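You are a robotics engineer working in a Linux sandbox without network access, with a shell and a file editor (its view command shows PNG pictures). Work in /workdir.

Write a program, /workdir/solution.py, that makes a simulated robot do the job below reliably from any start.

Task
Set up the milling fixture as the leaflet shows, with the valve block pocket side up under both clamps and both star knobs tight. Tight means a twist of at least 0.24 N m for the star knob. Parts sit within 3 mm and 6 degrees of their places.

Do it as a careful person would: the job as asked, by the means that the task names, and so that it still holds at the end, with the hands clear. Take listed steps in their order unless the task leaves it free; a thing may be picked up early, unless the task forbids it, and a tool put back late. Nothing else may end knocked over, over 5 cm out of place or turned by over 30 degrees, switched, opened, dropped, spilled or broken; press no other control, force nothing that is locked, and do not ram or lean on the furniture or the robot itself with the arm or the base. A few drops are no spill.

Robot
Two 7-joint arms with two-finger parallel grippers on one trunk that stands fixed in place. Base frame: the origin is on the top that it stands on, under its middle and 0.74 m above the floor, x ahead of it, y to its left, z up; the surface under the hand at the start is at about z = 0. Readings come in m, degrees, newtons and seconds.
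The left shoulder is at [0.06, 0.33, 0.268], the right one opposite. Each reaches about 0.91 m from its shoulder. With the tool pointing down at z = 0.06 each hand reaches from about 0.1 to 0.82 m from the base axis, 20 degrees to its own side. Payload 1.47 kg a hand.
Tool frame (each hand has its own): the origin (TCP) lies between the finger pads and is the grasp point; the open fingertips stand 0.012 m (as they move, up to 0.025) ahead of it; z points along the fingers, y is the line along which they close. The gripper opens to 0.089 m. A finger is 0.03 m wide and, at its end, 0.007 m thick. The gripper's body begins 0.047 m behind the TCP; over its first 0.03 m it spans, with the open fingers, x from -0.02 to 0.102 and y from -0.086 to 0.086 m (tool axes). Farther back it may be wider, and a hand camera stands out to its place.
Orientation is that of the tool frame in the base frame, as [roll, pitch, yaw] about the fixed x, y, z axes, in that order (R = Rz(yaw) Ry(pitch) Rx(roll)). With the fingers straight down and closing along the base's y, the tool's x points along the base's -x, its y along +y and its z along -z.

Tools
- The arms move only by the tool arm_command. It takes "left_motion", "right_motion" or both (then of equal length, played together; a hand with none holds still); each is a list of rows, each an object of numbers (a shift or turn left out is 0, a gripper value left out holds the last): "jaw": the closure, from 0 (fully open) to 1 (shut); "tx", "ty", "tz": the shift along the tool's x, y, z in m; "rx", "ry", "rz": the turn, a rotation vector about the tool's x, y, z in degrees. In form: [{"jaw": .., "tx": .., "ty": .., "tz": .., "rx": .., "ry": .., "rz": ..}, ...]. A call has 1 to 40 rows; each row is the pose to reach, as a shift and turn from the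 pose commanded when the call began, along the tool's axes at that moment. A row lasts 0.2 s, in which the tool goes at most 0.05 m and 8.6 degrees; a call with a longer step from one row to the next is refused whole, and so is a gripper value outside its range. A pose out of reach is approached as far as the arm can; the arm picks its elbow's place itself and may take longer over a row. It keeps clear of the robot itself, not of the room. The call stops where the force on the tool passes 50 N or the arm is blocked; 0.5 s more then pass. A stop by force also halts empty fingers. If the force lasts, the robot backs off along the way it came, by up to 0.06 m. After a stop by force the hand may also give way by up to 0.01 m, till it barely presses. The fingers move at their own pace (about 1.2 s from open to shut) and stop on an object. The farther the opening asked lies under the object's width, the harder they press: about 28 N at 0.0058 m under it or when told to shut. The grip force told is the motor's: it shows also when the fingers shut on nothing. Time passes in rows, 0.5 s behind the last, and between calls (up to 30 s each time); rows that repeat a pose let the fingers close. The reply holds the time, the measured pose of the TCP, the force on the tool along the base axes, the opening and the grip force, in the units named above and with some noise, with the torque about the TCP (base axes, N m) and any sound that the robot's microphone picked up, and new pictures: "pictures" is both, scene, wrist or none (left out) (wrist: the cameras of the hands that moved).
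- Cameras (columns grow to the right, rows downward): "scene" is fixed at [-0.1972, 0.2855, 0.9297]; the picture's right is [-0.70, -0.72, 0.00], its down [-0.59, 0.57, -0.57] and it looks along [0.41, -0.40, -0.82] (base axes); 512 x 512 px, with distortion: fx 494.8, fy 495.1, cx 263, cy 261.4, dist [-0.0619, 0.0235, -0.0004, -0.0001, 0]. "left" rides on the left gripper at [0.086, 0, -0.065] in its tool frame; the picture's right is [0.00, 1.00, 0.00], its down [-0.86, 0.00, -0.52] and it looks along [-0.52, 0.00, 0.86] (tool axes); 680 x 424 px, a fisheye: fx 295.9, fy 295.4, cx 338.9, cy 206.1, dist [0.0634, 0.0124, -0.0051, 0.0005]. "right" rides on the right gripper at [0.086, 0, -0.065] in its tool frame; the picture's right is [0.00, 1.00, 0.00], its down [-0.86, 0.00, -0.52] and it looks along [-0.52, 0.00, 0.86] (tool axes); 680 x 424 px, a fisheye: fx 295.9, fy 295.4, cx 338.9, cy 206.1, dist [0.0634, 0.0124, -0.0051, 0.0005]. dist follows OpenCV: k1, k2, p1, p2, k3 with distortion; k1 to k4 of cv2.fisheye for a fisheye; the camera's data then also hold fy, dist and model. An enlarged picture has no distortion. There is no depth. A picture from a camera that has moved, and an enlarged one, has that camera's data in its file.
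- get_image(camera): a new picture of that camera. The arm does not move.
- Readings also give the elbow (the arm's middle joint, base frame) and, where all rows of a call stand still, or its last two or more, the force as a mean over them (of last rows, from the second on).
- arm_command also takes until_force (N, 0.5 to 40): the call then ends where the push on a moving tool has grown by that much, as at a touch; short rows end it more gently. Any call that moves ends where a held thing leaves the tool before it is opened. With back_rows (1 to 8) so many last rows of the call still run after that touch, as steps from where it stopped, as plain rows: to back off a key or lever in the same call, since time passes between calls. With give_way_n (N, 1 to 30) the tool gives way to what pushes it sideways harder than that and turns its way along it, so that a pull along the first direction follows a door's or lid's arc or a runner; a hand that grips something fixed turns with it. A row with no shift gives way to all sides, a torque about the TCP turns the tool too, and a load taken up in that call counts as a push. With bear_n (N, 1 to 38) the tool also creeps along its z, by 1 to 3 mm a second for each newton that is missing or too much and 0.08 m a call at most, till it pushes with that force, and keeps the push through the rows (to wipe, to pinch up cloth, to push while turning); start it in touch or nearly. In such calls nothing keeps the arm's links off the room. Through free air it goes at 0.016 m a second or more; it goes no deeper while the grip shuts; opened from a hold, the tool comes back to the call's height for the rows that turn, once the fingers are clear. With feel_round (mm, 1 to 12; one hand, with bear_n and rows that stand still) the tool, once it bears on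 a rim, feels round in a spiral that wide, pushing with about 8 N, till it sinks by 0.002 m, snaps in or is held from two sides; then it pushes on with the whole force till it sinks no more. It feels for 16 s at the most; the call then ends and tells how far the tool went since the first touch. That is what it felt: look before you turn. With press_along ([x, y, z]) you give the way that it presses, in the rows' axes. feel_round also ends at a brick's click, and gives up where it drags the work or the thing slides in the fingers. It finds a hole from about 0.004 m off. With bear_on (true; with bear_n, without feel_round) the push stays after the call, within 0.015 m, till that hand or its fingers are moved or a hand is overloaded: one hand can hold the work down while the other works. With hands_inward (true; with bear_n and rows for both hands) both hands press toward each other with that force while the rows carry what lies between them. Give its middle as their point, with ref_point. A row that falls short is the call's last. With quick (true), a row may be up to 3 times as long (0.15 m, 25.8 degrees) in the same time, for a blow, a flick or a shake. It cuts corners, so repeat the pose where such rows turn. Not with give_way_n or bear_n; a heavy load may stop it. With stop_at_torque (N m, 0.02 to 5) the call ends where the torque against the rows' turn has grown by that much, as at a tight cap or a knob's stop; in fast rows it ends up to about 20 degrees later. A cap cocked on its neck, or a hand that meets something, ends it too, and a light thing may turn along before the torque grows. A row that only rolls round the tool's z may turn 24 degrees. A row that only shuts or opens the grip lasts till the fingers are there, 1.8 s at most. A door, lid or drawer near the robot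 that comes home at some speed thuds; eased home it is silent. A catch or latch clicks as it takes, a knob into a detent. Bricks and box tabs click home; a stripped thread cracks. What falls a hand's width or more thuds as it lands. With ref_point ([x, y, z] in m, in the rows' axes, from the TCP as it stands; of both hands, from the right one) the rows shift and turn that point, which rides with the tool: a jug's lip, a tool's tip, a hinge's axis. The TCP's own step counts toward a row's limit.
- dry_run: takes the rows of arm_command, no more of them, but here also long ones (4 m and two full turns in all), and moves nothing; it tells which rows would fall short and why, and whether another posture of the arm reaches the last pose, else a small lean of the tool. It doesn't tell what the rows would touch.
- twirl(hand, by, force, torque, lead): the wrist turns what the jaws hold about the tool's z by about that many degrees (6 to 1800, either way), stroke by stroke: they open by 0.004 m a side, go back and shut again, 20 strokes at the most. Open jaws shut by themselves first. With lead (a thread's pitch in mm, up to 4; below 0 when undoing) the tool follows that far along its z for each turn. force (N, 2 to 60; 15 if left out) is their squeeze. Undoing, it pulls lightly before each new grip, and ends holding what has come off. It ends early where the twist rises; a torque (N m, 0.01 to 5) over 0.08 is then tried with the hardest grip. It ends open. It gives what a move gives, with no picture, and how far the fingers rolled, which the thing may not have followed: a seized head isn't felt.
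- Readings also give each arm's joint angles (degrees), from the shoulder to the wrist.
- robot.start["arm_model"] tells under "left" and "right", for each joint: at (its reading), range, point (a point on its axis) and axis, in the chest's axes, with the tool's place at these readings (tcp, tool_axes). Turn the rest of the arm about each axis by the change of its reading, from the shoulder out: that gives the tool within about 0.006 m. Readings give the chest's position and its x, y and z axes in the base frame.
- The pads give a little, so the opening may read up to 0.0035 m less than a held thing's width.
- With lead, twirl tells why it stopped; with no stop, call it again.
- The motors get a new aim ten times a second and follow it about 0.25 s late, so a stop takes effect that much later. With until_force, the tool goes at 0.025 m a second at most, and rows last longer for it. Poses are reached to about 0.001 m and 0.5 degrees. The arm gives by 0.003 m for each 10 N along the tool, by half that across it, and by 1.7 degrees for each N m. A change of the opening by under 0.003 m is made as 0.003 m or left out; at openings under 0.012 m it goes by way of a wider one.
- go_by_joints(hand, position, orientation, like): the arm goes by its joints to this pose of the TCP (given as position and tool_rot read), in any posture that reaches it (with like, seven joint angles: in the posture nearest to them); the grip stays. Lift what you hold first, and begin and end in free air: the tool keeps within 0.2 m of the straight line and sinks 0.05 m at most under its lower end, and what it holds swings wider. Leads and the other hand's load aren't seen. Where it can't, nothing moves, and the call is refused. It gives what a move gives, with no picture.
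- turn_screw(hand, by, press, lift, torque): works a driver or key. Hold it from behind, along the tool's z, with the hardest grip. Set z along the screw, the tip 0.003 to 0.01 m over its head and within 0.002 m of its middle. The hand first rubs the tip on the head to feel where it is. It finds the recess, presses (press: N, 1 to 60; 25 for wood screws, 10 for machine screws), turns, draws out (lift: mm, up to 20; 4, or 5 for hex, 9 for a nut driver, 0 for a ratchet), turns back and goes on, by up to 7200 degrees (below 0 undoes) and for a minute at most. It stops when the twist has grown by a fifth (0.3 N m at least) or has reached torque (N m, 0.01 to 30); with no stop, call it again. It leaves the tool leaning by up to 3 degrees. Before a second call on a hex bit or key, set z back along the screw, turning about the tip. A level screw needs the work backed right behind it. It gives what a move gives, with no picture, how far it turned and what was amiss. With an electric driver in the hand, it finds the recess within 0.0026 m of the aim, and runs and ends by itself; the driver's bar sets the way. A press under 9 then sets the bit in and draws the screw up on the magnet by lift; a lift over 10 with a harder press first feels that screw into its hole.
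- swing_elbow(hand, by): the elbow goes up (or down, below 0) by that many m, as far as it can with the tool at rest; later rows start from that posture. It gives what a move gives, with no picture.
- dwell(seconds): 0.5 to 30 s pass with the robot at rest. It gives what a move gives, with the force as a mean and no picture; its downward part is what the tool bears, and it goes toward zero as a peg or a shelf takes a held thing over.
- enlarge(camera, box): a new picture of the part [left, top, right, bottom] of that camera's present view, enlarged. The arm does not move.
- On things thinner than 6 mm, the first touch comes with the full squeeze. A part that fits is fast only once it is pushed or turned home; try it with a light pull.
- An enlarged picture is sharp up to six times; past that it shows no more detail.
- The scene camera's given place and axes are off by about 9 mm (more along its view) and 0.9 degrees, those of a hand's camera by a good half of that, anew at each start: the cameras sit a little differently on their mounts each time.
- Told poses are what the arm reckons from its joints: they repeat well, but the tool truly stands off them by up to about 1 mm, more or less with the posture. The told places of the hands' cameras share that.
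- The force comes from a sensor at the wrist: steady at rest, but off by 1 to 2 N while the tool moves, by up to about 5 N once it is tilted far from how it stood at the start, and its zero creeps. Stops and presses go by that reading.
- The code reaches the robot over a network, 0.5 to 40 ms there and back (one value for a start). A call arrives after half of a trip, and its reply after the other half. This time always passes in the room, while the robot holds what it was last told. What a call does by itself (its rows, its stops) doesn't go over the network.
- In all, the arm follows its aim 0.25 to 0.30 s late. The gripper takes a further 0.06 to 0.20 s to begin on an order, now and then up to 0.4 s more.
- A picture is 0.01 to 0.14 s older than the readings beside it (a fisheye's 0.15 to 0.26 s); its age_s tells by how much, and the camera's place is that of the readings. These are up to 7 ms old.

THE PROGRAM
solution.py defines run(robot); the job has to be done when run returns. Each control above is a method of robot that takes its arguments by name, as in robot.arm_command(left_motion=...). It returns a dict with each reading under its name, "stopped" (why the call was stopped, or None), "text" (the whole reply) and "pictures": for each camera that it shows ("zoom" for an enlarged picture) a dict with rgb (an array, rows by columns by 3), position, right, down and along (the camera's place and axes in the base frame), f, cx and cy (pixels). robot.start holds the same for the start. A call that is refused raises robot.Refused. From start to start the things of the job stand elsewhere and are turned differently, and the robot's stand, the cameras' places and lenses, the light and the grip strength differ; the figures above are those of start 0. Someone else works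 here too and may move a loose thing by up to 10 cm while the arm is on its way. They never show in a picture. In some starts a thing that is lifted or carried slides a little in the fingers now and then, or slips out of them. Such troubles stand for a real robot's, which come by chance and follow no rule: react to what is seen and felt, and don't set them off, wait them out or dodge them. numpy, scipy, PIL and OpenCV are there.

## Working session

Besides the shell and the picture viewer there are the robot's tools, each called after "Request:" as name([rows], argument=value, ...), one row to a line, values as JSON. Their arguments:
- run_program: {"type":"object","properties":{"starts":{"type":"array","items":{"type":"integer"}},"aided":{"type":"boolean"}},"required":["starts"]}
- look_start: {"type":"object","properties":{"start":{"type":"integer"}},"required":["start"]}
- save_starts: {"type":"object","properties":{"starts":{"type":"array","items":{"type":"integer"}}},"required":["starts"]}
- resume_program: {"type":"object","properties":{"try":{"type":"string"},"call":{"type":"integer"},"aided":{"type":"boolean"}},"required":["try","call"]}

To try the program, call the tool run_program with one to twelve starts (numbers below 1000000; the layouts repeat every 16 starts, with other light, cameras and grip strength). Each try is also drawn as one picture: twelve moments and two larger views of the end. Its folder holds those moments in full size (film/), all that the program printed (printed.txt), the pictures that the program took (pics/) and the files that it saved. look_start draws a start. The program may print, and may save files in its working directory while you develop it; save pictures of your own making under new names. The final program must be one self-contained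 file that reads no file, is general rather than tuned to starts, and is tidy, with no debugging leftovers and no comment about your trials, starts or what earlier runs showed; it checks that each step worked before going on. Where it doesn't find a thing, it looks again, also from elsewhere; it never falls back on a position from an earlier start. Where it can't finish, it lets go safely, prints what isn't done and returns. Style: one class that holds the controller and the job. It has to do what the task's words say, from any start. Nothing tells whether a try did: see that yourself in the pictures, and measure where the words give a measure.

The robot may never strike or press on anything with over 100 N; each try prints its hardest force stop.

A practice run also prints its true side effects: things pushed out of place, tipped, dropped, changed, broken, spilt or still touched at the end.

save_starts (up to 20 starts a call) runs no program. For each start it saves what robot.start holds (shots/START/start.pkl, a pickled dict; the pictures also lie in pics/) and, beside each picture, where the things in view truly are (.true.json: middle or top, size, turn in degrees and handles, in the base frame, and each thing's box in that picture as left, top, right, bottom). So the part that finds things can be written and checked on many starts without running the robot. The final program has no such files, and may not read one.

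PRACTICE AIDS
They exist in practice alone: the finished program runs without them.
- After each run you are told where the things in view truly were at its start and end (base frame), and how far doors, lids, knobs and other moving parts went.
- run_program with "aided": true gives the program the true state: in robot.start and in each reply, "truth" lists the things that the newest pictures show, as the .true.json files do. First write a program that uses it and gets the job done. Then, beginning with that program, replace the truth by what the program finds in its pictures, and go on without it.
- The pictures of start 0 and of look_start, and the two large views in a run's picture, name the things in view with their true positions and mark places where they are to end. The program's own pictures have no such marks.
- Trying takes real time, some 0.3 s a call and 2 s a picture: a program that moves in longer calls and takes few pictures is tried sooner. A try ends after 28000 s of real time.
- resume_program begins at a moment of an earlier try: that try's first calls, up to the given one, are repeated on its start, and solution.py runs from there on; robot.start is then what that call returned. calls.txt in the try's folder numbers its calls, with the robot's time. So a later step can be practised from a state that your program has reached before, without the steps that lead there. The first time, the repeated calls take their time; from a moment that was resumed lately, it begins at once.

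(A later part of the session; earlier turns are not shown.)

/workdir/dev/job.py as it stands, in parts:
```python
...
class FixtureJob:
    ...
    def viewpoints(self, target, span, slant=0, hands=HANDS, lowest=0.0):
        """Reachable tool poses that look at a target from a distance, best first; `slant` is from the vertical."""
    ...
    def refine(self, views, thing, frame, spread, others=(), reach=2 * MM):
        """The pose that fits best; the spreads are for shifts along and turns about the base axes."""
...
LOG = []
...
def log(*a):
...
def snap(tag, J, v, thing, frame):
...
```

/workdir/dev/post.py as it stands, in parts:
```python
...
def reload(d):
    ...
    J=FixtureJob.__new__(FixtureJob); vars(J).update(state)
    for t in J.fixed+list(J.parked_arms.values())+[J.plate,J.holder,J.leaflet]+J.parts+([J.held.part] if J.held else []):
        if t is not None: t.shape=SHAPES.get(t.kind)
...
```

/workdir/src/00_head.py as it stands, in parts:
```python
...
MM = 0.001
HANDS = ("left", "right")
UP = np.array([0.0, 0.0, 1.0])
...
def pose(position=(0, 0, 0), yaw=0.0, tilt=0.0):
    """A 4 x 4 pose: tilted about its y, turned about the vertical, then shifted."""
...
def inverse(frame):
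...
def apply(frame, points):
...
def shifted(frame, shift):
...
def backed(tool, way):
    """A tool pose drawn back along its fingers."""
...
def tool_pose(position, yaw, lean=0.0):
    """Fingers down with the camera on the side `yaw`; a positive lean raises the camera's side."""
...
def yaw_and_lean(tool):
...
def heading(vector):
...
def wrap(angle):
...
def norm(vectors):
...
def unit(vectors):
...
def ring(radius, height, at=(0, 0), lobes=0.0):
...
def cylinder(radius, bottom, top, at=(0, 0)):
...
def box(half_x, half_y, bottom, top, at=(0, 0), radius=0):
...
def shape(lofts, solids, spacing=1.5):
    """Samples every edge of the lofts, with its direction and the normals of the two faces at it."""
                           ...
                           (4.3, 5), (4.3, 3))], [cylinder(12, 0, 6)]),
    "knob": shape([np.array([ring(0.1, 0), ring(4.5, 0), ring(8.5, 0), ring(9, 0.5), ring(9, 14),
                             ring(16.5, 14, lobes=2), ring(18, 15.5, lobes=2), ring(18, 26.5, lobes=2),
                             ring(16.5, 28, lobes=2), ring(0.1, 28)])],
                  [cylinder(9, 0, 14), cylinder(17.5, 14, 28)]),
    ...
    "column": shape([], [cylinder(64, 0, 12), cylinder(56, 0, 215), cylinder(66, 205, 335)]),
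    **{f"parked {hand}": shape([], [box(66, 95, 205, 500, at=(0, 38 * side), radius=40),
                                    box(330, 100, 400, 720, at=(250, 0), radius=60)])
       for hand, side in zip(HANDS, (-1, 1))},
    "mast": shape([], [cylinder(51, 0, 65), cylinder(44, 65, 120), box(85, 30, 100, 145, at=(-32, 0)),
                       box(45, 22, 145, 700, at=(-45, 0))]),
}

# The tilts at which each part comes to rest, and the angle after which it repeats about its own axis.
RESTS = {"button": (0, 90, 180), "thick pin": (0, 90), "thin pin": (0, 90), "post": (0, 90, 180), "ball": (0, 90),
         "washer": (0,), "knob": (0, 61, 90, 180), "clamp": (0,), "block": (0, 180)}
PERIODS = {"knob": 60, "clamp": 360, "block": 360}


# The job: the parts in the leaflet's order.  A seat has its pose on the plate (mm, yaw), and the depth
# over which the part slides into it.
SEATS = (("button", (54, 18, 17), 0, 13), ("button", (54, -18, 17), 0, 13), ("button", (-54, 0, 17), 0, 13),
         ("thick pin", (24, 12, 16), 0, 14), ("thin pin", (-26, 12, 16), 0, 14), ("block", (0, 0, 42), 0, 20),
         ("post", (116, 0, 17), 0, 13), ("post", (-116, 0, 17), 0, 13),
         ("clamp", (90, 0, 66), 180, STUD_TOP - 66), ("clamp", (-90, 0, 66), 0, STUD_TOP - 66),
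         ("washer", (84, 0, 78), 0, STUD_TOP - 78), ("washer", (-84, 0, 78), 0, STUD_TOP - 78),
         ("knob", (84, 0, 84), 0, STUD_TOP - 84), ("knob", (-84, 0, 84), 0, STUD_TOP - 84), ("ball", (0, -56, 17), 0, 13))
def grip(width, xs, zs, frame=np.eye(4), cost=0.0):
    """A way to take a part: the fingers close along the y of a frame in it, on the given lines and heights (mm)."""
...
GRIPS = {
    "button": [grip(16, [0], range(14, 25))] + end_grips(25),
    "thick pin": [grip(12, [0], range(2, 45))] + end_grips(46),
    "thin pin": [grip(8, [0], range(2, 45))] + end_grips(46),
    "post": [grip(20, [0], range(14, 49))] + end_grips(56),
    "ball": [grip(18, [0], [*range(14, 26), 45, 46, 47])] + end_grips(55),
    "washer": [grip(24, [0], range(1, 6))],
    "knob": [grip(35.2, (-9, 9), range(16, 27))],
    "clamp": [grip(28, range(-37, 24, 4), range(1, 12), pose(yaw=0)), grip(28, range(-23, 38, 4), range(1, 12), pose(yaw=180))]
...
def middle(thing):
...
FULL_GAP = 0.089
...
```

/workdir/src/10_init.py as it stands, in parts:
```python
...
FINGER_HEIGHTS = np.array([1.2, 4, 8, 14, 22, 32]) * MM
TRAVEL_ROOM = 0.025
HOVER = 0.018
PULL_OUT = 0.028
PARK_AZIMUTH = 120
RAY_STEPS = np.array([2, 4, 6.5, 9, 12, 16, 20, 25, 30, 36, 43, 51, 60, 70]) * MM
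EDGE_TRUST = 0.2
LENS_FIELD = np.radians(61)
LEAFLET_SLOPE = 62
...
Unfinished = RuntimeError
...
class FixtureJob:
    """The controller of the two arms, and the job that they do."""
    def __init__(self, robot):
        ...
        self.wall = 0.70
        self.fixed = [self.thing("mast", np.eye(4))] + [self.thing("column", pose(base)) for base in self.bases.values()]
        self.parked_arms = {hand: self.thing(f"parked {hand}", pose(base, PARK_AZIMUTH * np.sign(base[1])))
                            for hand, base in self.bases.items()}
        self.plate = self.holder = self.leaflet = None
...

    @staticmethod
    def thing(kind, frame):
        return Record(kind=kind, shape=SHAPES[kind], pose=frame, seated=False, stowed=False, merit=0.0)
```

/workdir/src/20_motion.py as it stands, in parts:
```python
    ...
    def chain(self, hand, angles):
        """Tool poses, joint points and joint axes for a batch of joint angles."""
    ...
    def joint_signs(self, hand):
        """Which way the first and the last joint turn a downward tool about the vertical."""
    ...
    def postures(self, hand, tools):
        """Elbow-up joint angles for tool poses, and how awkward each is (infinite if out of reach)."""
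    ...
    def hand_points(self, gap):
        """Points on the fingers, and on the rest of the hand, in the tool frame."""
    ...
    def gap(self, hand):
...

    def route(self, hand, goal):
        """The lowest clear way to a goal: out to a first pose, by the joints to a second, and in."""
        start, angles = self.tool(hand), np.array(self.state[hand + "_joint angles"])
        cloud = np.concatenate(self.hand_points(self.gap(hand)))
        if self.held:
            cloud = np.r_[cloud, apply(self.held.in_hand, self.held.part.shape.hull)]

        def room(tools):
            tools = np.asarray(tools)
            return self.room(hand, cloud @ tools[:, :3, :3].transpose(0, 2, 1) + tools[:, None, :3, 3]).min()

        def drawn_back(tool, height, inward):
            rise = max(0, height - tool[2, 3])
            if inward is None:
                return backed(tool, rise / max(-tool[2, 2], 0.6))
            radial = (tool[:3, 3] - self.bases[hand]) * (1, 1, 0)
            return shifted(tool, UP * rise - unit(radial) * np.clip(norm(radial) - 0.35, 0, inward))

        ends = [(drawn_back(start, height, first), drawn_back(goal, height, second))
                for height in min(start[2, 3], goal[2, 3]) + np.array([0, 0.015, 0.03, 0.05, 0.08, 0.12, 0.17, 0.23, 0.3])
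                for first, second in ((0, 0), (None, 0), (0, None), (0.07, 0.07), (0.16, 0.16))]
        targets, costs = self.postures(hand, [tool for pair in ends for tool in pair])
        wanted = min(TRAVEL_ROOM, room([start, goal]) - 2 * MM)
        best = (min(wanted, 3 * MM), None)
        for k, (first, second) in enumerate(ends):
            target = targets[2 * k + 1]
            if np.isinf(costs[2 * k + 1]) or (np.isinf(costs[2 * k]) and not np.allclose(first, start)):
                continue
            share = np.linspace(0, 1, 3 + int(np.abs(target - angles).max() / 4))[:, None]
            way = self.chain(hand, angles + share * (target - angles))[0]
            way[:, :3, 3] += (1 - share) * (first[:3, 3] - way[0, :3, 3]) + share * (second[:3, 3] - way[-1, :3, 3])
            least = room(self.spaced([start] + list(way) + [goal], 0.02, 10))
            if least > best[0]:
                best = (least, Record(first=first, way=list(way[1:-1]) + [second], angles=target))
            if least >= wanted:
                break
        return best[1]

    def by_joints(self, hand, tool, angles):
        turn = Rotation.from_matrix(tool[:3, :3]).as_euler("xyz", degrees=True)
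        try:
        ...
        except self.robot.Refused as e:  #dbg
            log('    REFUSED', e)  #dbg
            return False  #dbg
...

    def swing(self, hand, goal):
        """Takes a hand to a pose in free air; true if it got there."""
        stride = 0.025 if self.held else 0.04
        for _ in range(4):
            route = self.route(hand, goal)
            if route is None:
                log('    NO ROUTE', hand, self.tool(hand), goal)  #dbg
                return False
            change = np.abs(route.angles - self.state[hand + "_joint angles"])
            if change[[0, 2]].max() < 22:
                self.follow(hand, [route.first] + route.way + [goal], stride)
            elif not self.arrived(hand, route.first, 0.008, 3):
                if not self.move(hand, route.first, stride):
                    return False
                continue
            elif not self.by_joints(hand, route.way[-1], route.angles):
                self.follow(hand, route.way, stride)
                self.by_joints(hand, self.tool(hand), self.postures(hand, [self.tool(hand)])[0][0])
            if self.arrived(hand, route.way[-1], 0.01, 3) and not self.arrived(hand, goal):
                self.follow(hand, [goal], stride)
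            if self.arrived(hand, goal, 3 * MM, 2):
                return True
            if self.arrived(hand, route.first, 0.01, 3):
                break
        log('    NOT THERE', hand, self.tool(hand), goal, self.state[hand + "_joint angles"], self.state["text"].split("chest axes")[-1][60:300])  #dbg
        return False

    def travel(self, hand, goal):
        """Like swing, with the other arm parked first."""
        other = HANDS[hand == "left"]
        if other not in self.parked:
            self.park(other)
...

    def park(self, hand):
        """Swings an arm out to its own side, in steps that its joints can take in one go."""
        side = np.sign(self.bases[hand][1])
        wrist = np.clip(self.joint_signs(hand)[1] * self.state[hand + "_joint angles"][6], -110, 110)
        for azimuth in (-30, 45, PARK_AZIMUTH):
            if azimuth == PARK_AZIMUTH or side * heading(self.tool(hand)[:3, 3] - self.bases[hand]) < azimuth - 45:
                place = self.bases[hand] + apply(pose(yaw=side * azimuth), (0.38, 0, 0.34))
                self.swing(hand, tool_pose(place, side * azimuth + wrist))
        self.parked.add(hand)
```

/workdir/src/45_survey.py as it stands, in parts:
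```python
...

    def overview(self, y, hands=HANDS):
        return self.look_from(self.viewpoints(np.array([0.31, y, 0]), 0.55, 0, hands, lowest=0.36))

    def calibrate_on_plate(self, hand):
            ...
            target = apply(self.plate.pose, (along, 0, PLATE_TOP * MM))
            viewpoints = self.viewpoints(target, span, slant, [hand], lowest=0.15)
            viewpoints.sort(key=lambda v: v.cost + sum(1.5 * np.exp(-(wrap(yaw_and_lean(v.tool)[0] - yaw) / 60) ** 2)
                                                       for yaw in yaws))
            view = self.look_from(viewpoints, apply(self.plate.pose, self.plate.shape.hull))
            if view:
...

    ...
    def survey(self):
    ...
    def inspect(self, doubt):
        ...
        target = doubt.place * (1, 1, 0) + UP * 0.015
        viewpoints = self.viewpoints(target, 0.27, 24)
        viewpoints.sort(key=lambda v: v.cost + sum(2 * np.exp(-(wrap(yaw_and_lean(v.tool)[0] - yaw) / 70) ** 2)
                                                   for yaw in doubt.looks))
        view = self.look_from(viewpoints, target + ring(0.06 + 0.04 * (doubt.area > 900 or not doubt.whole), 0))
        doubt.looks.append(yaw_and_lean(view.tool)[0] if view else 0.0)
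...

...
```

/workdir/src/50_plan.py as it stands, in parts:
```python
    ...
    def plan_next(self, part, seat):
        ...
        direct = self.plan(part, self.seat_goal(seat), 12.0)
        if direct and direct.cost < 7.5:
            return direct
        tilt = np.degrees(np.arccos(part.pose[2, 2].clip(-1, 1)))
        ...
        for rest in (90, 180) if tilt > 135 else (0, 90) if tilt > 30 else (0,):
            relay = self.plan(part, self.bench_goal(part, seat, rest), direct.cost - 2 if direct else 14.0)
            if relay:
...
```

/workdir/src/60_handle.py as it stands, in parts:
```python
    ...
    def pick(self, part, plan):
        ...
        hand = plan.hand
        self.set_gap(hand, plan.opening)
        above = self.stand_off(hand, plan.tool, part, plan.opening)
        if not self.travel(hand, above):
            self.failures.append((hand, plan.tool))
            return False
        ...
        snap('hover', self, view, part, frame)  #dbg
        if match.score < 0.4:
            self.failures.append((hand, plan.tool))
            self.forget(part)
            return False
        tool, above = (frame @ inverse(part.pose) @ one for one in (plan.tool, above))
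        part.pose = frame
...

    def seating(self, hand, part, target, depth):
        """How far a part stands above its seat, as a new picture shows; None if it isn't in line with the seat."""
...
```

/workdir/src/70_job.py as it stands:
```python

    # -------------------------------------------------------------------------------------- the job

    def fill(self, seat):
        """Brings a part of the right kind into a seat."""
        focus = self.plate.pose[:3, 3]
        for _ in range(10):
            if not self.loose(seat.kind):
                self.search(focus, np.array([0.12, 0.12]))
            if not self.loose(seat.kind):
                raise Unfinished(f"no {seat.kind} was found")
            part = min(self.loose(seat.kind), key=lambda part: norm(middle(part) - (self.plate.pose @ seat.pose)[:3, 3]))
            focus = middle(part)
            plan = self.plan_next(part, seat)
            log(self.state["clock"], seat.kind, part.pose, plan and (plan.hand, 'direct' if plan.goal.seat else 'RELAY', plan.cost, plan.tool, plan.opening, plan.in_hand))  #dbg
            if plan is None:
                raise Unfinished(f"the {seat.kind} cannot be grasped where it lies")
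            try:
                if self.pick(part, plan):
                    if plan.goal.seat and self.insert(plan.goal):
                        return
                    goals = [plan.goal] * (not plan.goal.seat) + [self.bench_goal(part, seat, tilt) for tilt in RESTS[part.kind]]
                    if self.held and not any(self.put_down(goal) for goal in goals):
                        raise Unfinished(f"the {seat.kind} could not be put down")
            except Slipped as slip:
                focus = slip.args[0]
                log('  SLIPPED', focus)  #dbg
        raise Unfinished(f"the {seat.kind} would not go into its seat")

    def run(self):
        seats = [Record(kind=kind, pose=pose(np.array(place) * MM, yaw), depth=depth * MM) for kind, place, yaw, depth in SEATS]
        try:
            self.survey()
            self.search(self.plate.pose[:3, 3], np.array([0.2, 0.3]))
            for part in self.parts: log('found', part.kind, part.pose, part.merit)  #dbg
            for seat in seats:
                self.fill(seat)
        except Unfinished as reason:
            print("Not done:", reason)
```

View /workdir/tmp/a.png

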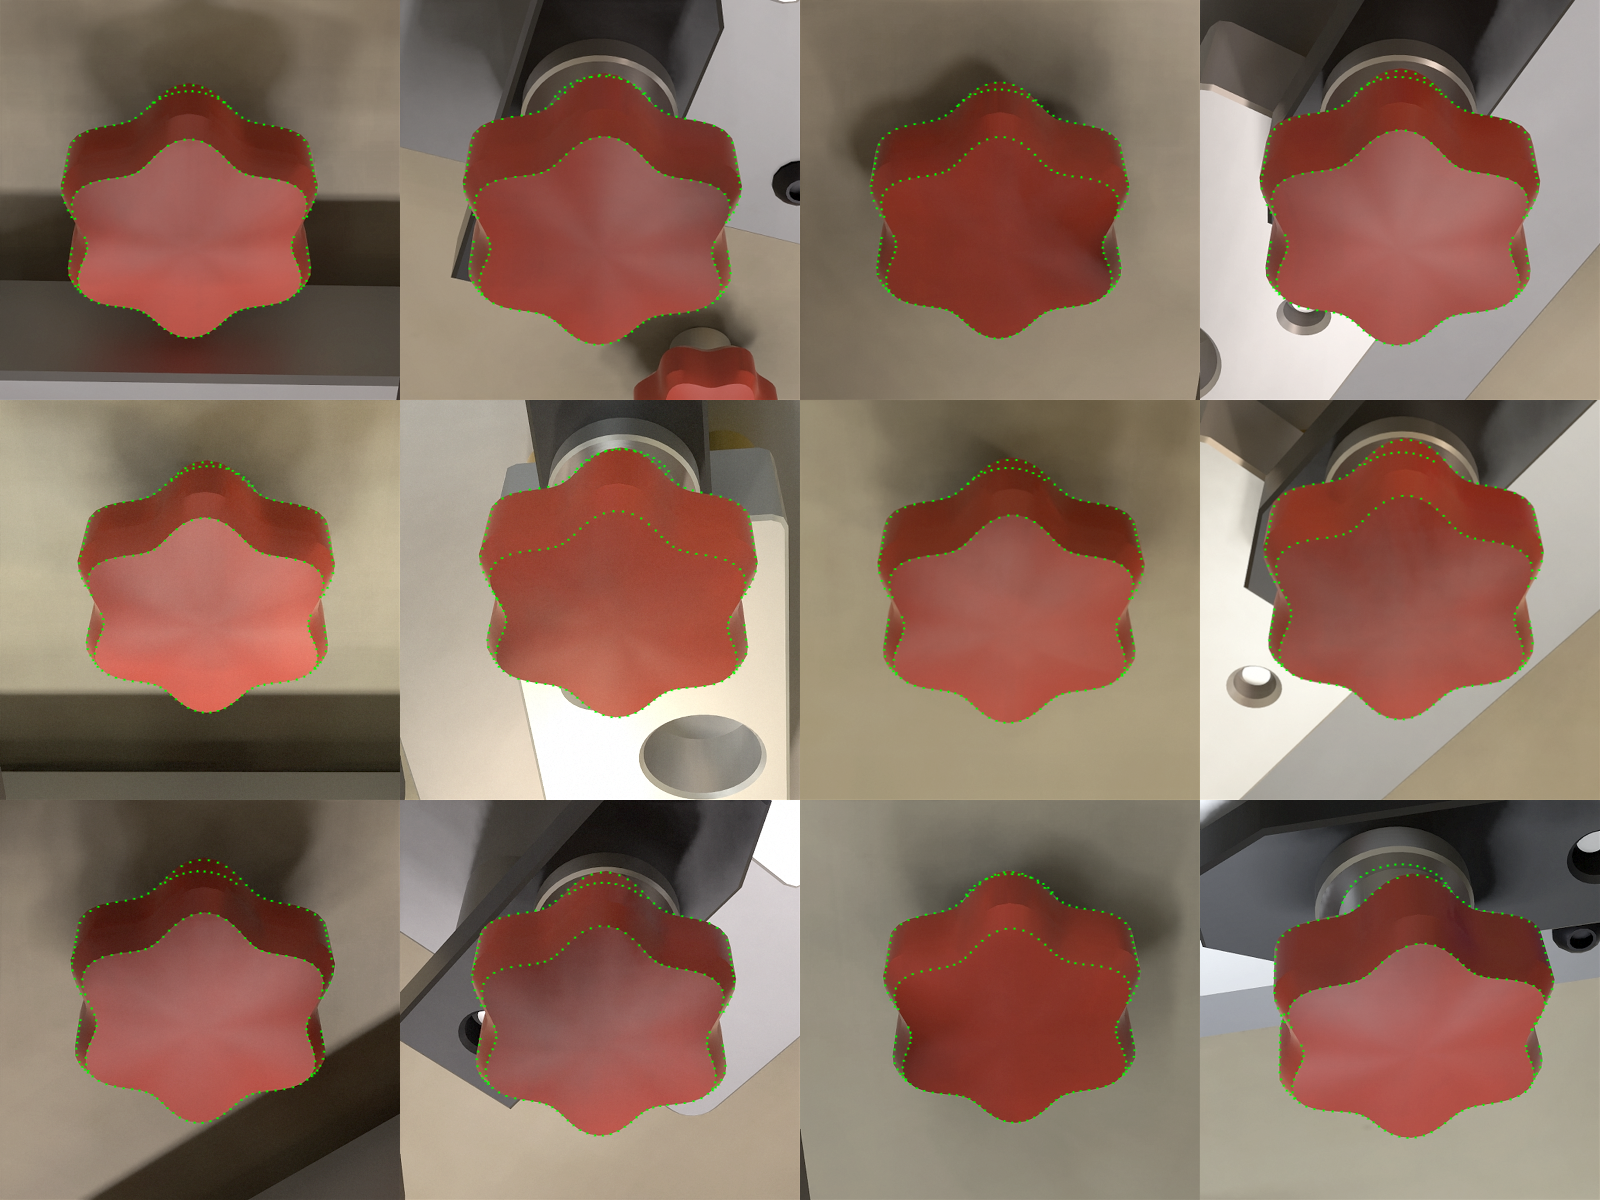

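```bash
cd /workdir && python3 - <<'EOF'
import re
def sub(path, old, new, count=1):
    s=open(path).read()
    assert old in s, (path, old[:60])
    open(path,'w').write(s.replace(old,new,count))
H='src/00_head.py'
sub(H,'''                             ring(16.5, 14, lobes=2), ring(18, 15.5, lobes=2), ring(18, 26.5, lobes=2),
                             ring(16.5, 28, lobes=2), ring(0.1, 28)])],''','''                             *(ring(r, z, lobes=1.87) for r, z in ((15.2, 14.6), (17.8, 17.2), (17.8, 25.2), (16, 28.1))),
                             ring(0.1, 28.1)])],''')
sub(H,'ring(0.1, 0), ring(4.5, 0), ring(8.5, 0), ring(9, 0.5), ring(9, 14),','ring(0.1, 0), ring(4.5, 0), ring(8.3, 0), ring(8.8, 0.5), ring(8.8, 14.6),')
sub(H,'"knob": [grip(35.2, (-9, 9), range(16, 27))]','"knob": [grip(34.7, (-9, 9), range(17, 26))]')
sub(H,'''    **{f"parked {hand}": shape([], [box(66, 95, 205, 500, at=(0, 38 * side), radius=40),
                                    box(330, 100, 400, 720, at=(250, 0), radius=60)])
       for hand, side in zip(HANDS, (-1, 1))},
    "mast": shape([], [cylinder(51, 0, 65), cylinder(44, 65, 120), box(85, 30, 100, 145, at=(-32, 0)),
                       box(45, 22, 145, 700, at=(-45, 0))]),
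''','''    "mast": shape([], [cylinder(51, 0, 65), cylinder(44, 65, 120), box(85, 30, 100, 145, at=(-32, 0)),
                       box(45, 22, 145, 700, at=(-45, 0))]),
    # Guards are the spaces round the robot's body that it keeps its own hands out of.
    "column guard": shape([], [cylinder(65, 0, 13), cylinder(58, 0, 40), cylinder(67, 30, 110, at=(18, 0)),
                               cylinder(69, 100, 215, at=(1, 0)), cylinder(82, 190, 335)]),
    "mast guard": shape([], [cylinder(66, 0, 120), box(100, 45, 85, 160, at=(-32, 0), radius=15),
                             box(60, 37, 145, 700, at=(-45, 0), radius=15)]),
    **{f"{hand} arm guard": shape([], [box(82, 111, 190, 500, at=(0, 38 * side), radius=56),
                                       box(330, 100, 400, 720, at=(250, 0), radius=60)])
       for hand, side in zip(HANDS, (-1, 1))},
''')
sub(H,'TRAVEL_ROOM = 0.025\n','''TRAVEL_ROOM = 0.025
CARRY_HEIGHT = 0.072
SWING_HEIGHT = 0.17
SEAT_TOLERANCE = 2.3 * MM
KNOB_TORQUE = 0.4
KNOB_PITCH = 1.25
''')
I='src/10_init.py'
sub(I,'''        self.fixed = [self.thing("mast", np.eye(4))] + [self.thing("column", pose(base)) for base in self.bases.values()]
        self.parked_arms = {hand: self.thing(f"parked {hand}", pose(base, PARK_AZIMUTH * np.sign(base[1])))
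''','''        self.body = [self.thing("mast", np.eye(4))] + [self.thing("column", pose(base)) for base in self.bases.values()]
        self.guards = [self.thing(thing.kind + " guard", thing.pose) for thing in self.body]
        self.parked_arms = {hand: self.thing(f"{hand} arm guard", pose(base, PARK_AZIMUTH * np.sign(base[1])))
''')
sub('src/42_parts.py','self.fixed','self.body')
sub('src/45_survey.py','self.fixed','self.body')
sub('src/50_plan.py','self.fixed','self.guards')
M='src/20_motion.py'
sub(M,'self.fixed','self.guards')
s=open(M).read()
a=s.index('    def route(self'); b=s.index('    def by_joints')
s=s[:a]+'''    def route(self, hand, goal):
        """The lowest clear way to a goal: out to a first pose, by the joints to a second, and in."""
        start, angles = self.tool(hand), np.array(self.state[hand + "_joint angles"])
        cloud = np.concatenate(self.hand_points(self.gap(hand)))
        if self.held and self.held.hand == hand:
            cloud = np.r_[cloud, apply(self.held.in_hand, self.held.part.shape.hull)]

        def placed(tools):
            tools = np.asarray(tools)
            return cloud @ tools[:, :3, :3].transpose(0, 2, 1) + tools[:, None, :3, 3]

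        def drawn_back(tool, height, inward):
            rise = max(0, height - tool[2, 3])
            if inward is None:
                return backed(tool, rise / max(-tool[2, 2], 0.6))
            radial = (tool[:3, 3] - self.bases[hand]) * (1, 1, 0)
            return shifted(tool, UP * rise - unit(radial) * np.clip(norm(radial) - 0.35, 0, inward))

        ends = [(drawn_back(start, height, first), drawn_back(goal, height, second))
                for height in min(start[2, 3], goal[2, 3]) + np.array([0, 0.015, 0.03, 0.05, 0.08, 0.12, 0.17, 0.23, 0.3])
                for first, second in ((0, 0), (None, 0), (0, None), (0.07, 0.07), (0.16, 0.16))]
        targets, costs = self.postures(hand, [tool for pair in ends for tool in pair])
        wanted = min(TRAVEL_ROOM, self.room(hand, placed([start, goal])).min() - 2 * MM)
        best = (min(wanted, 3 * MM), None)
        for k, (first, second) in enumerate(ends):
            target = targets[2 * k + 1]
            if np.isinf(costs[2 * k + 1]) or (np.isinf(costs[2 * k]) and not np.allclose(first, start)):
                continue
            share = np.linspace(0, 1, 3 + int(np.abs(target - angles).max() / 4))[:, None]
            joints = angles + share * (target - angles)
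            way = self.chain(hand, joints)[0]
            way[:, :3, 3] += (1 - share) * (first[:3, 3] - way[0, :3, 3]) + share * (second[:3, 3] - way[-1, :3, 3])
            way[-1] = second
            wide = np.abs(target - angles)[[0, 2]].max() > 22
            least = self.room(hand, placed(self.spaced([start, *way, goal], 0.02, 10))).min()
            if norm(second[:3, 3] - first[:3, 3]) > 0.05:
                low = SWING_HEIGHT if wide and not self.held else CARRY_HEIGHT
                least = min(least, max(placed(way)[..., 2].min() - low + wanted, min(wanted, 3 * MM) + 1e-6 * way[:, 2, 3].min()))
            if least > best[0]:
                best = (least, Record(first=first, way=way, joints=joints, wide=wide))
            if least >= wanted:
                break
        return best[1]

    def legs(self, route):
        """Cuts a route's way into stretches that bow out and sag so little that the joints may turn evenly."""
        places, begin = route.way[:, :3, 3], 0
        for end in range(2, len(places)):
            stretch = places[begin:end + 1]
            bow = norm(np.cross(stretch - stretch[0], unit(stretch[-1] - stretch[0]))).max()
            if bow > (0.035 if self.held else 0.07) or stretch[[0, -1], 2].min() - stretch[:, 2].min() > 0.015:
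                yield slice(begin + 1, end)
                begin = end - 1
        yield slice(begin + 1, len(places))

'''+s[b:]
a=s.index('    def swing(self'); b=s.index('    def travel(self')
s=s[:a]+'''    def swing(self, hand, goal):
        """Takes a hand to a pose in free air; true if it got there."""
        stride = 0.025 if self.held else 0.04
        for _ in range(4):
            route = self.route(hand, goal)
            if route is None:
                log('    NO ROUTE', hand, self.tool(hand), goal)  #dbg
                return False
            if not route.wide:
                self.follow(hand, [route.first, *route.way[1:], goal], stride)
            elif not self.arrived(hand, route.first, 0.008, 3):
                if not self.move(hand, route.first, stride):
                    log('    NOT OUT', hand, self.tool(hand), route.first)  #dbg
                    return False
                continue
            else:
                for leg in self.legs(route):
                    if not self.by_joints(hand, route.way[leg][-1], route.joints[leg][-1]):
                        self.follow(hand, route.way[leg], stride)
                    if not self.arrived(hand, route.way[leg][-1], 0.02, 5):
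                        break
            if self.arrived(hand, route.way[-1], 0.01, 3) and not self.arrived(hand, goal):
                self.follow(hand, [goal], stride)
            if self.arrived(hand, goal, 3 * MM, 2):
                return True
            if self.arrived(hand, route.first, 0.01, 3):
                break
        log('    NOT THERE', hand, self.tool(hand), goal, self.state[hand + "_joint angles"], self.state["text"].split("chest axes")[-1][60:300])  #dbg
        return False

'''+s[b:]
a=s.index('    def park(self')
s=s[:a]+'''    def park(self, hand):
        """Swings an arm out to its own side."""
        side = np.sign(self.bases[hand][1])
        wrist = np.clip(self.joint_signs(hand)[1] * self.state[hand + "_joint angles"][6], -110, 110)
        place = self.bases[hand] + apply(pose(yaw=side * PARK_AZIMUTH), (0.38, 0, 0.34))
        for _ in range(3):
            if self.swing(hand, tool_pose(place, side * PARK_AZIMUTH + wrist)):
                break
            self.move(hand, shifted(backed(self.tool(hand), 0.04), UP * 0.04))
        self.parked.add(hand)

'''
open(M,'w').write(s)
sub(M,"            log('    REFUSED', e)  #dbg","            log('    REFUSED', e, hand, self.tool(hand), tool, self.state[hand + '_joint angles'], angles.round())  #dbg")

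P='src/50_plan.py'
sub(P,'''        if direct and direct.cost < 7.5:
            return direct''','''        if direct and direct.cost < 6:
            return direct''')
sub(P,'direct.cost - 2 if direct else 14.0','(direct.cost - 2.5) / 1.5 if direct else 14.0')

D='src/60_handle.py'
sub(D,'''        if match.score < 0.4:
            self.failures.append((hand, plan.tool))
            self.forget(part)
            return False
''','''        again = any(norm(tool[:3, 3] - plan.tool[:3, 3]) < 0.04 for _, tool in self.failures)
        if match.score < (0.45 if again else 0.6):
            self.phantoms += [(part.kind, middle(part))] * again
            self.failures.append((hand, plan.tool))
            self.forget(part)
            return False
''')
sub(D,'''            self.set_gap(hand, plan.opening)
            self.forget(part)
''','''            self.set_gap(hand, plan.opening)
            self.phantoms += [(part.kind, middle(part))] * again
            self.forget(part)
''')
s=open(D).read()
a=s.index('    def seating(self')
s=s[:a]+'''    def in_seat(self, view, part, target, depth):
        """A part's pose in line with its seat as a view shows it, and how well that matches."""
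        others = [self.plate] + self.parts
        frames = [shifted(target, UP * rise) @ pose(yaw=yaw) for rise in np.arange(-1 * MM, depth + 3 * MM, 0.7 * MM)
                  for yaw in (range(0, 60, 5) if part.kind == "knob" else (0,))]
        best = max(frames, key=lambda frame: self.match(view, part, frame, others).score)
        frame = self.refine([view], part, best, (0.4, 0.4, 1.5, 0.5, 0.5, 2), others)
        match = self.match(view, part, frame, others)
        log('  seating', (apply(frame, part.shape.middle) - apply(target, part.shape.middle)) * 1000, match)  #dbg
        snap('seat', self, view, part, frame)  #dbg
        return Record(frame=frame, rise=frame[2, 3] - target[2, 3], score=match.score * min(1, match.share / 0.3))

    def seating(self, hand, part, target, depth):
        """How a part sits in its seat, from a new picture taken where the hand is."""
        view = self.close_up(hand, part, target, 0.008, [apply(target, part.shape.hull) + UP * depth])
        return self.in_seat(view, part, target, depth)

    def check_seat(self, seat):
        """Looks from two sides whether a stray part has got into a seat, wholly or part of the way; gives it or None."""
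        part = self.thing(seat.kind, self.plate.pose @ seat.pose)
        points = np.concatenate([apply(part.pose, part.shape.hull) + shift for shift in (-0.008, 0.008, UP * seat.depth)])
        found, yaws = [], []
        for _ in range(2):
            view = self.look_from(self.unlike(self.viewpoints(middle(part), 0.2, 35), yaws), points)
            if view:
                yaws.append(yaw_and_lean(view.tool)[0])
                found.append(self.in_seat(view, part, self.plates[view.hand] @ seat.pose, seat.depth))
        rises = [fit.rise for fit in found]
        if not found or np.mean([fit.score for fit in found]) < 0.6 or np.ptp(rises) > 2.5 * MM:
            return None
        part.pose, part.stowed = found[-1].frame, True
        part.seated = np.mean(rises) < SEAT_TOLERANCE and part.kind != "knob"
        self.parts.append(part)
        return part

    def twirl(self, hand, way):
        """Turns the knob between the jaws some turns in (1) or out (-1); true if the twist rose to the full torque."""
        self.state = self.robot.twirl(hand=hand, by=1800 * way, force=20, torque=KNOB_TORQUE * (1 if way > 0 else 2),
                                      lead=KNOB_PITCH * way)
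        log('    twirl', self.state["clock"], self.tool(hand), self.gap(hand), self.state["text"].split("chest axes")[-1][50:].replace("\\n", "|"))  #dbg
        return "rose to the torque" in (self.state["stopped"] or "")

    def screw_down(self, hand, part, target, seat):
        """Runs a knob that sits on its stud down till it is tight; false if it came off, or jammed and was undone."""
        in_hand, self.held = self.held.in_hand, None
        for _ in range(8):
            tight = self.twirl(hand, 1)
            fit = self.seating(hand, part, target, seat.depth)
            if fit.score < 0.5:
                break
            part.pose = fit.frame
            if tight and fit.rise < 1.5 * MM:
                return True
            yaw = heading(fit.frame[:3, 0])
            yaw += 60 * round(wrap(yaw_and_lean(self.tool(hand))[0] - yaw) / 60)
            tool = tool_pose(fit.frame[:3, 3] + UP * norm(in_hand[:3, 3]), yaw)
            self.move(hand, tool, 4 * MM, exact=True)
            if tight:
                self.twirl(hand, -1)
                if self.gap(hand) < GRIPS["knob"][0].width + 2 * MM:
                    self.held = Record(hand=hand, part=part, gap=self.gap(hand), in_hand=in_hand, contact=np.array([0, 0, 0.015]))
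                    return False
        self.forget(part)
        return False

    def press_in(self, hand, part, target, seat):
        """Lets go of a part once it is seen or felt to be home; true if it then still sits there."""
        short = (self.tool(hand) @ self.held.in_hand)[2, 3] - target[2, 3]
        fit = self.seating(hand, part, target, seat.depth)
        if fit.rise > SEAT_TOLERANCE if fit.score > 0.5 else abs(short) > SEAT_TOLERANCE:
            return False
        self.release(self.held.opening, target)
        fit = self.seating(hand, part, target, seat.depth)
        if fit.score > 0.5 and fit.rise < SEAT_TOLERANCE:
            return True
        self.forget(part)
        return False

    def insert(self, goal):
        """Lowers the held part into its seat and lets go; true if it is then seen to sit there."""
        hand, part, seat = self.held.hand, self.held.part, goal.seat
        for _ in range(3):
            choice = self.present(goal)
            if choice is None:
                break
            plate = self.refine([choice.view], self.plate, self.plates[hand], (1.2, 1.2, 0, 0, 0, 0), self.parts)
            log('  plate', (plate[:3, 3] - self.plates[hand][:3, 3]) * 1000, self.match(choice.view, self.plate, plate, self.parts))  #dbg
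            target = plate @ inverse(self.plate.pose) @ choice.target
            tool = target @ inverse(self.held.in_hand)
            self.held.opening = choice.opening
            self.move(hand, shifted(tool, UP * (seat.depth + 4 * MM)), 0.01, exact=True)
            self.feel_to(hand, shifted(tool, -UP * 5 * MM), 10, 1.5 * MM)
            if self.tool(hand)[2, 3] - tool[2, 3] > 1.5 * MM:
                self.command(hand, [{}] * 3, bear_n=12, feel_round=4, press_along=(-self.tool(hand)[2, :3]).tolist())
                log('    feel', (self.tool(hand)[:3, 3] - tool[:3, 3]) * 1000, self.state["text"].split("chest axes")[-1][50:].replace("\\n", "|"))  #dbg
                self.check_hold(hand)
            part.seated = (self.screw_down if part.kind == "knob" else self.press_in)(hand, part, target, seat)
            self.rise(hand, max(0.01, tool[2, 3] + goal.lift - self.tool(hand)[2, 3]))
            if self.held is None:
                break
            self.failures.append((hand, tool))
        return part.seated

'''
open(D,'w').write(s)
S='src/45_survey.py'
sub(S,'''    def overview(self''','''    @staticmethod
    def unlike(viewpoints, yaws):
        """Viewpoints in an order that puts those last which look from about the given sides."""
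        return sorted(viewpoints, key=lambda v: v.cost + sum(1.8 * np.exp(-(wrap(yaw_and_lean(v.tool)[0] - yaw) / 65) ** 2)
                                                             for yaw in yaws))

    def overview(self''')
sub(S,'''            viewpoints = self.viewpoints(target, span, slant, [hand], lowest=0.15)
            viewpoints.sort(key=lambda v: v.cost + sum(1.5 * np.exp(-(wrap(yaw_and_lean(v.tool)[0] - yaw) / 60) ** 2)
                                                       for yaw in yaws))
''','''            viewpoints = self.unlike(self.viewpoints(target, span, slant, [hand], lowest=0.15), yaws)
''')
sub(S,'''        viewpoints = self.viewpoints(target, 0.27, 24)
        viewpoints.sort(key=lambda v: v.cost + sum(2 * np.exp(-(wrap(yaw_and_lean(v.tool)[0] - yaw) / 70) ** 2)
                                                   for yaw in doubt.looks))
''','''        viewpoints = self.unlike(self.viewpoints(target, 0.27, 24), doubt.looks)
''')
open('src/70_job.py','w').write('''    # -------------------------------------------------------------------------------------- the job

    def next_move(self, seat):
        """The nearest loose part that suits a seat and can be grasped, with the plan for it."""
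        place = (self.plate.pose @ seat.pose)[:3, 3]
        if not self.loose(seat.kind):
            raise Unfinished(f"no {seat.kind} was found")
        for part in sorted(self.loose(seat.kind), key=lambda part: norm(middle(part) - place)):
            plan = self.plan_next(part, seat)
            log(self.state["clock"], seat.kind, part.pose, plan and (plan.hand, 'direct' if plan.goal.seat else 'RELAY', plan.cost, plan.tool, plan.opening, plan.in_hand))  #dbg
            if plan:
                return part, plan
        raise Unfinished(f"the {seat.kind} cannot be grasped where it lies")

    def set_aside(self, seat):
        """Puts the held part on the bench, in any way that it rests."""
        part = self.held.part
        if not any(self.put_down(self.bench_goal(part, seat, tilt)) for tilt in RESTS[part.kind]):
            raise Unfinished(f"the {part.kind} could not be put down")

    def fill(self, seat):
        """Brings a part of the right kind into a seat."""
        place = (self.plate.pose @ seat.pose)[:3, 3]
        for _ in range(14):
            part, plan = self.next_move(seat)
            focus = middle(part)
            try:
                if self.pick(part, plan):
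                    if plan.goal.seat:
                        focus = place
                        if self.insert(plan.goal):
                            return
                    else:
                        self.put_down(plan.goal)
                    if self.held:
                        self.set_aside(seat)
            except Slipped as slip:
                focus = slip.args[0]
                log('  SLIPPED', self.state["clock"], focus)  #dbg
                self.rise(plan.hand, 0.04)
            if seat.kind in self.missing() and norm((focus - place)[:2]) < 0.02:
                part = self.check_seat(seat)
                if part and part.seated:
                    return
            self.find_missing(focus, (0.09, 0.09))
        raise Unfinished(f"the {seat.kind} would not go into its seat")

    def find_missing(self, focus, spread):
        """Searches till no part is missing; a second time also where parts were taken for phantoms."""
        for _ in range(2):
            if self.missing():
                self.search(focus, np.array(spread))
            if self.missing():
                self.phantoms = []

    def withdraw(self):
        """Sets down what a hand still holds, and takes both hands clear of the work."""
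        if self.held:
            hand = self.held.hand
            try:
                self.feel_to(hand, shifted(self.tool(hand), -UP * self.tool(hand)[2, 3]), 3, 5 * MM)
                self.release(min(FULL_GAP, self.held.gap + 0.012), self.tool(hand) @ self.held.in_hand)
            except Slipped:
                self.rise(hand, 0.04)
        for hand in HANDS:
            if hand not in self.parked:
                self.park(hand)

    def run(self):
        seats = [Record(kind=kind, pose=pose(np.array(place) * MM, yaw), depth=depth * MM) for kind, place, yaw, depth in SEATS]
        try:
            self.survey()
            self.find_missing(self.plate.pose[:3, 3], (0.2, 0.3))
            for part in self.parts: log('found', part.kind, part.pose, part.merit)  #dbg
            while seats:
                self.fill(seats[0])
                seats.pop(0)
            print("The fixture is set up and both knobs are tight.")
        except (Unfinished, self.robot.Refused) as reason:
            print(f"Not done: {reason}. Still to be fitted: {', '.join(seat.kind for seat in seats)}.")
        self.withdraw()
''')
EOF
cat > dev/main.py <<'EOF'


def run(robot):
    LOG.append(1)
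    class Spy:
        Refused = robot.Refused; start = robot.start
        def __getattr__(self, name):
            def call(**k):
                r = getattr(robot, name)(**k)
                t = r.get('text', '')
                for line in t.split('\n'):
                    if any(w in line.lower() for w in ('sound', 'heard', 'thud', 'crack', 'click')): log('    SOUND', r.get('clock'), name, line)
                return r
            return call
    J = FixtureJob(Spy())
    views = []
    shoot = J.photograph
    def keep(*a, **k):
        v = shoot(*a, **k)
        w = Record(**{**vars(v), 'cache': {}})
        w.lens = {**v.lens, 'rgb': cv2.imencode('.png', v.lens['rgb'])[1]}
        if w.held: w.held = Record(**{**vars(w.held), 'part': Record(**{**vars(w.held.part), 'shape': None})})
        w.parts = [Record(**{**vars(p), 'shape': None}) for p in J.parts]
        w.holder = J.holder and J.holder.pose
        w.clock = J.state['clock']
        log('      [view', len(views), ']')
        views.append(w); return v
    J.photograph = keep
    if 'tamper' in globals(): tamper(J)
    t = time.process_time()
    try:
        J.run()
    except Exception:
        log(traceback.format_exc()); print(traceback.format_exc())
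    text = open('log.txt').read()
    print('seated', sum(p.seated for p in J.parts), 'views', len(views), 'cpu', round(time.process_time() - t),
          {w: text.count(w) for w in ('SLIPPED', 'RELAY', 'NOT THERE', 'NOT OUT', 'NO ROUTE', 'REFUSED', 'STOP J', 'SOUND', ' feel [') if w in text})
    del J.photograph
    for k in [k for k, v in vars(J).items() if callable(v)]: delattr(J, k)
    J.robot = None; J.doubts = []
    pickle.dump((views, vars(J)), open('job.pkl', 'wb'))
EOF
sed -i 's/J.fixed+list/J.body+J.guards+list/' dev/post.py
./build.sh; df -h /workdir | tail -1; du -sh runs/019_start0
```

```text
/dev/vda        252G  2.7G   79G   4% /
87M	runs/019_start0Traceback (most recent call last):
  File "<stdin>", line 28, in <module>
  File "<stdin>", line 4, in sub
AssertionError: ('src/00_head.py', 'TRAVEL_ROOM = 0.025\n')
```

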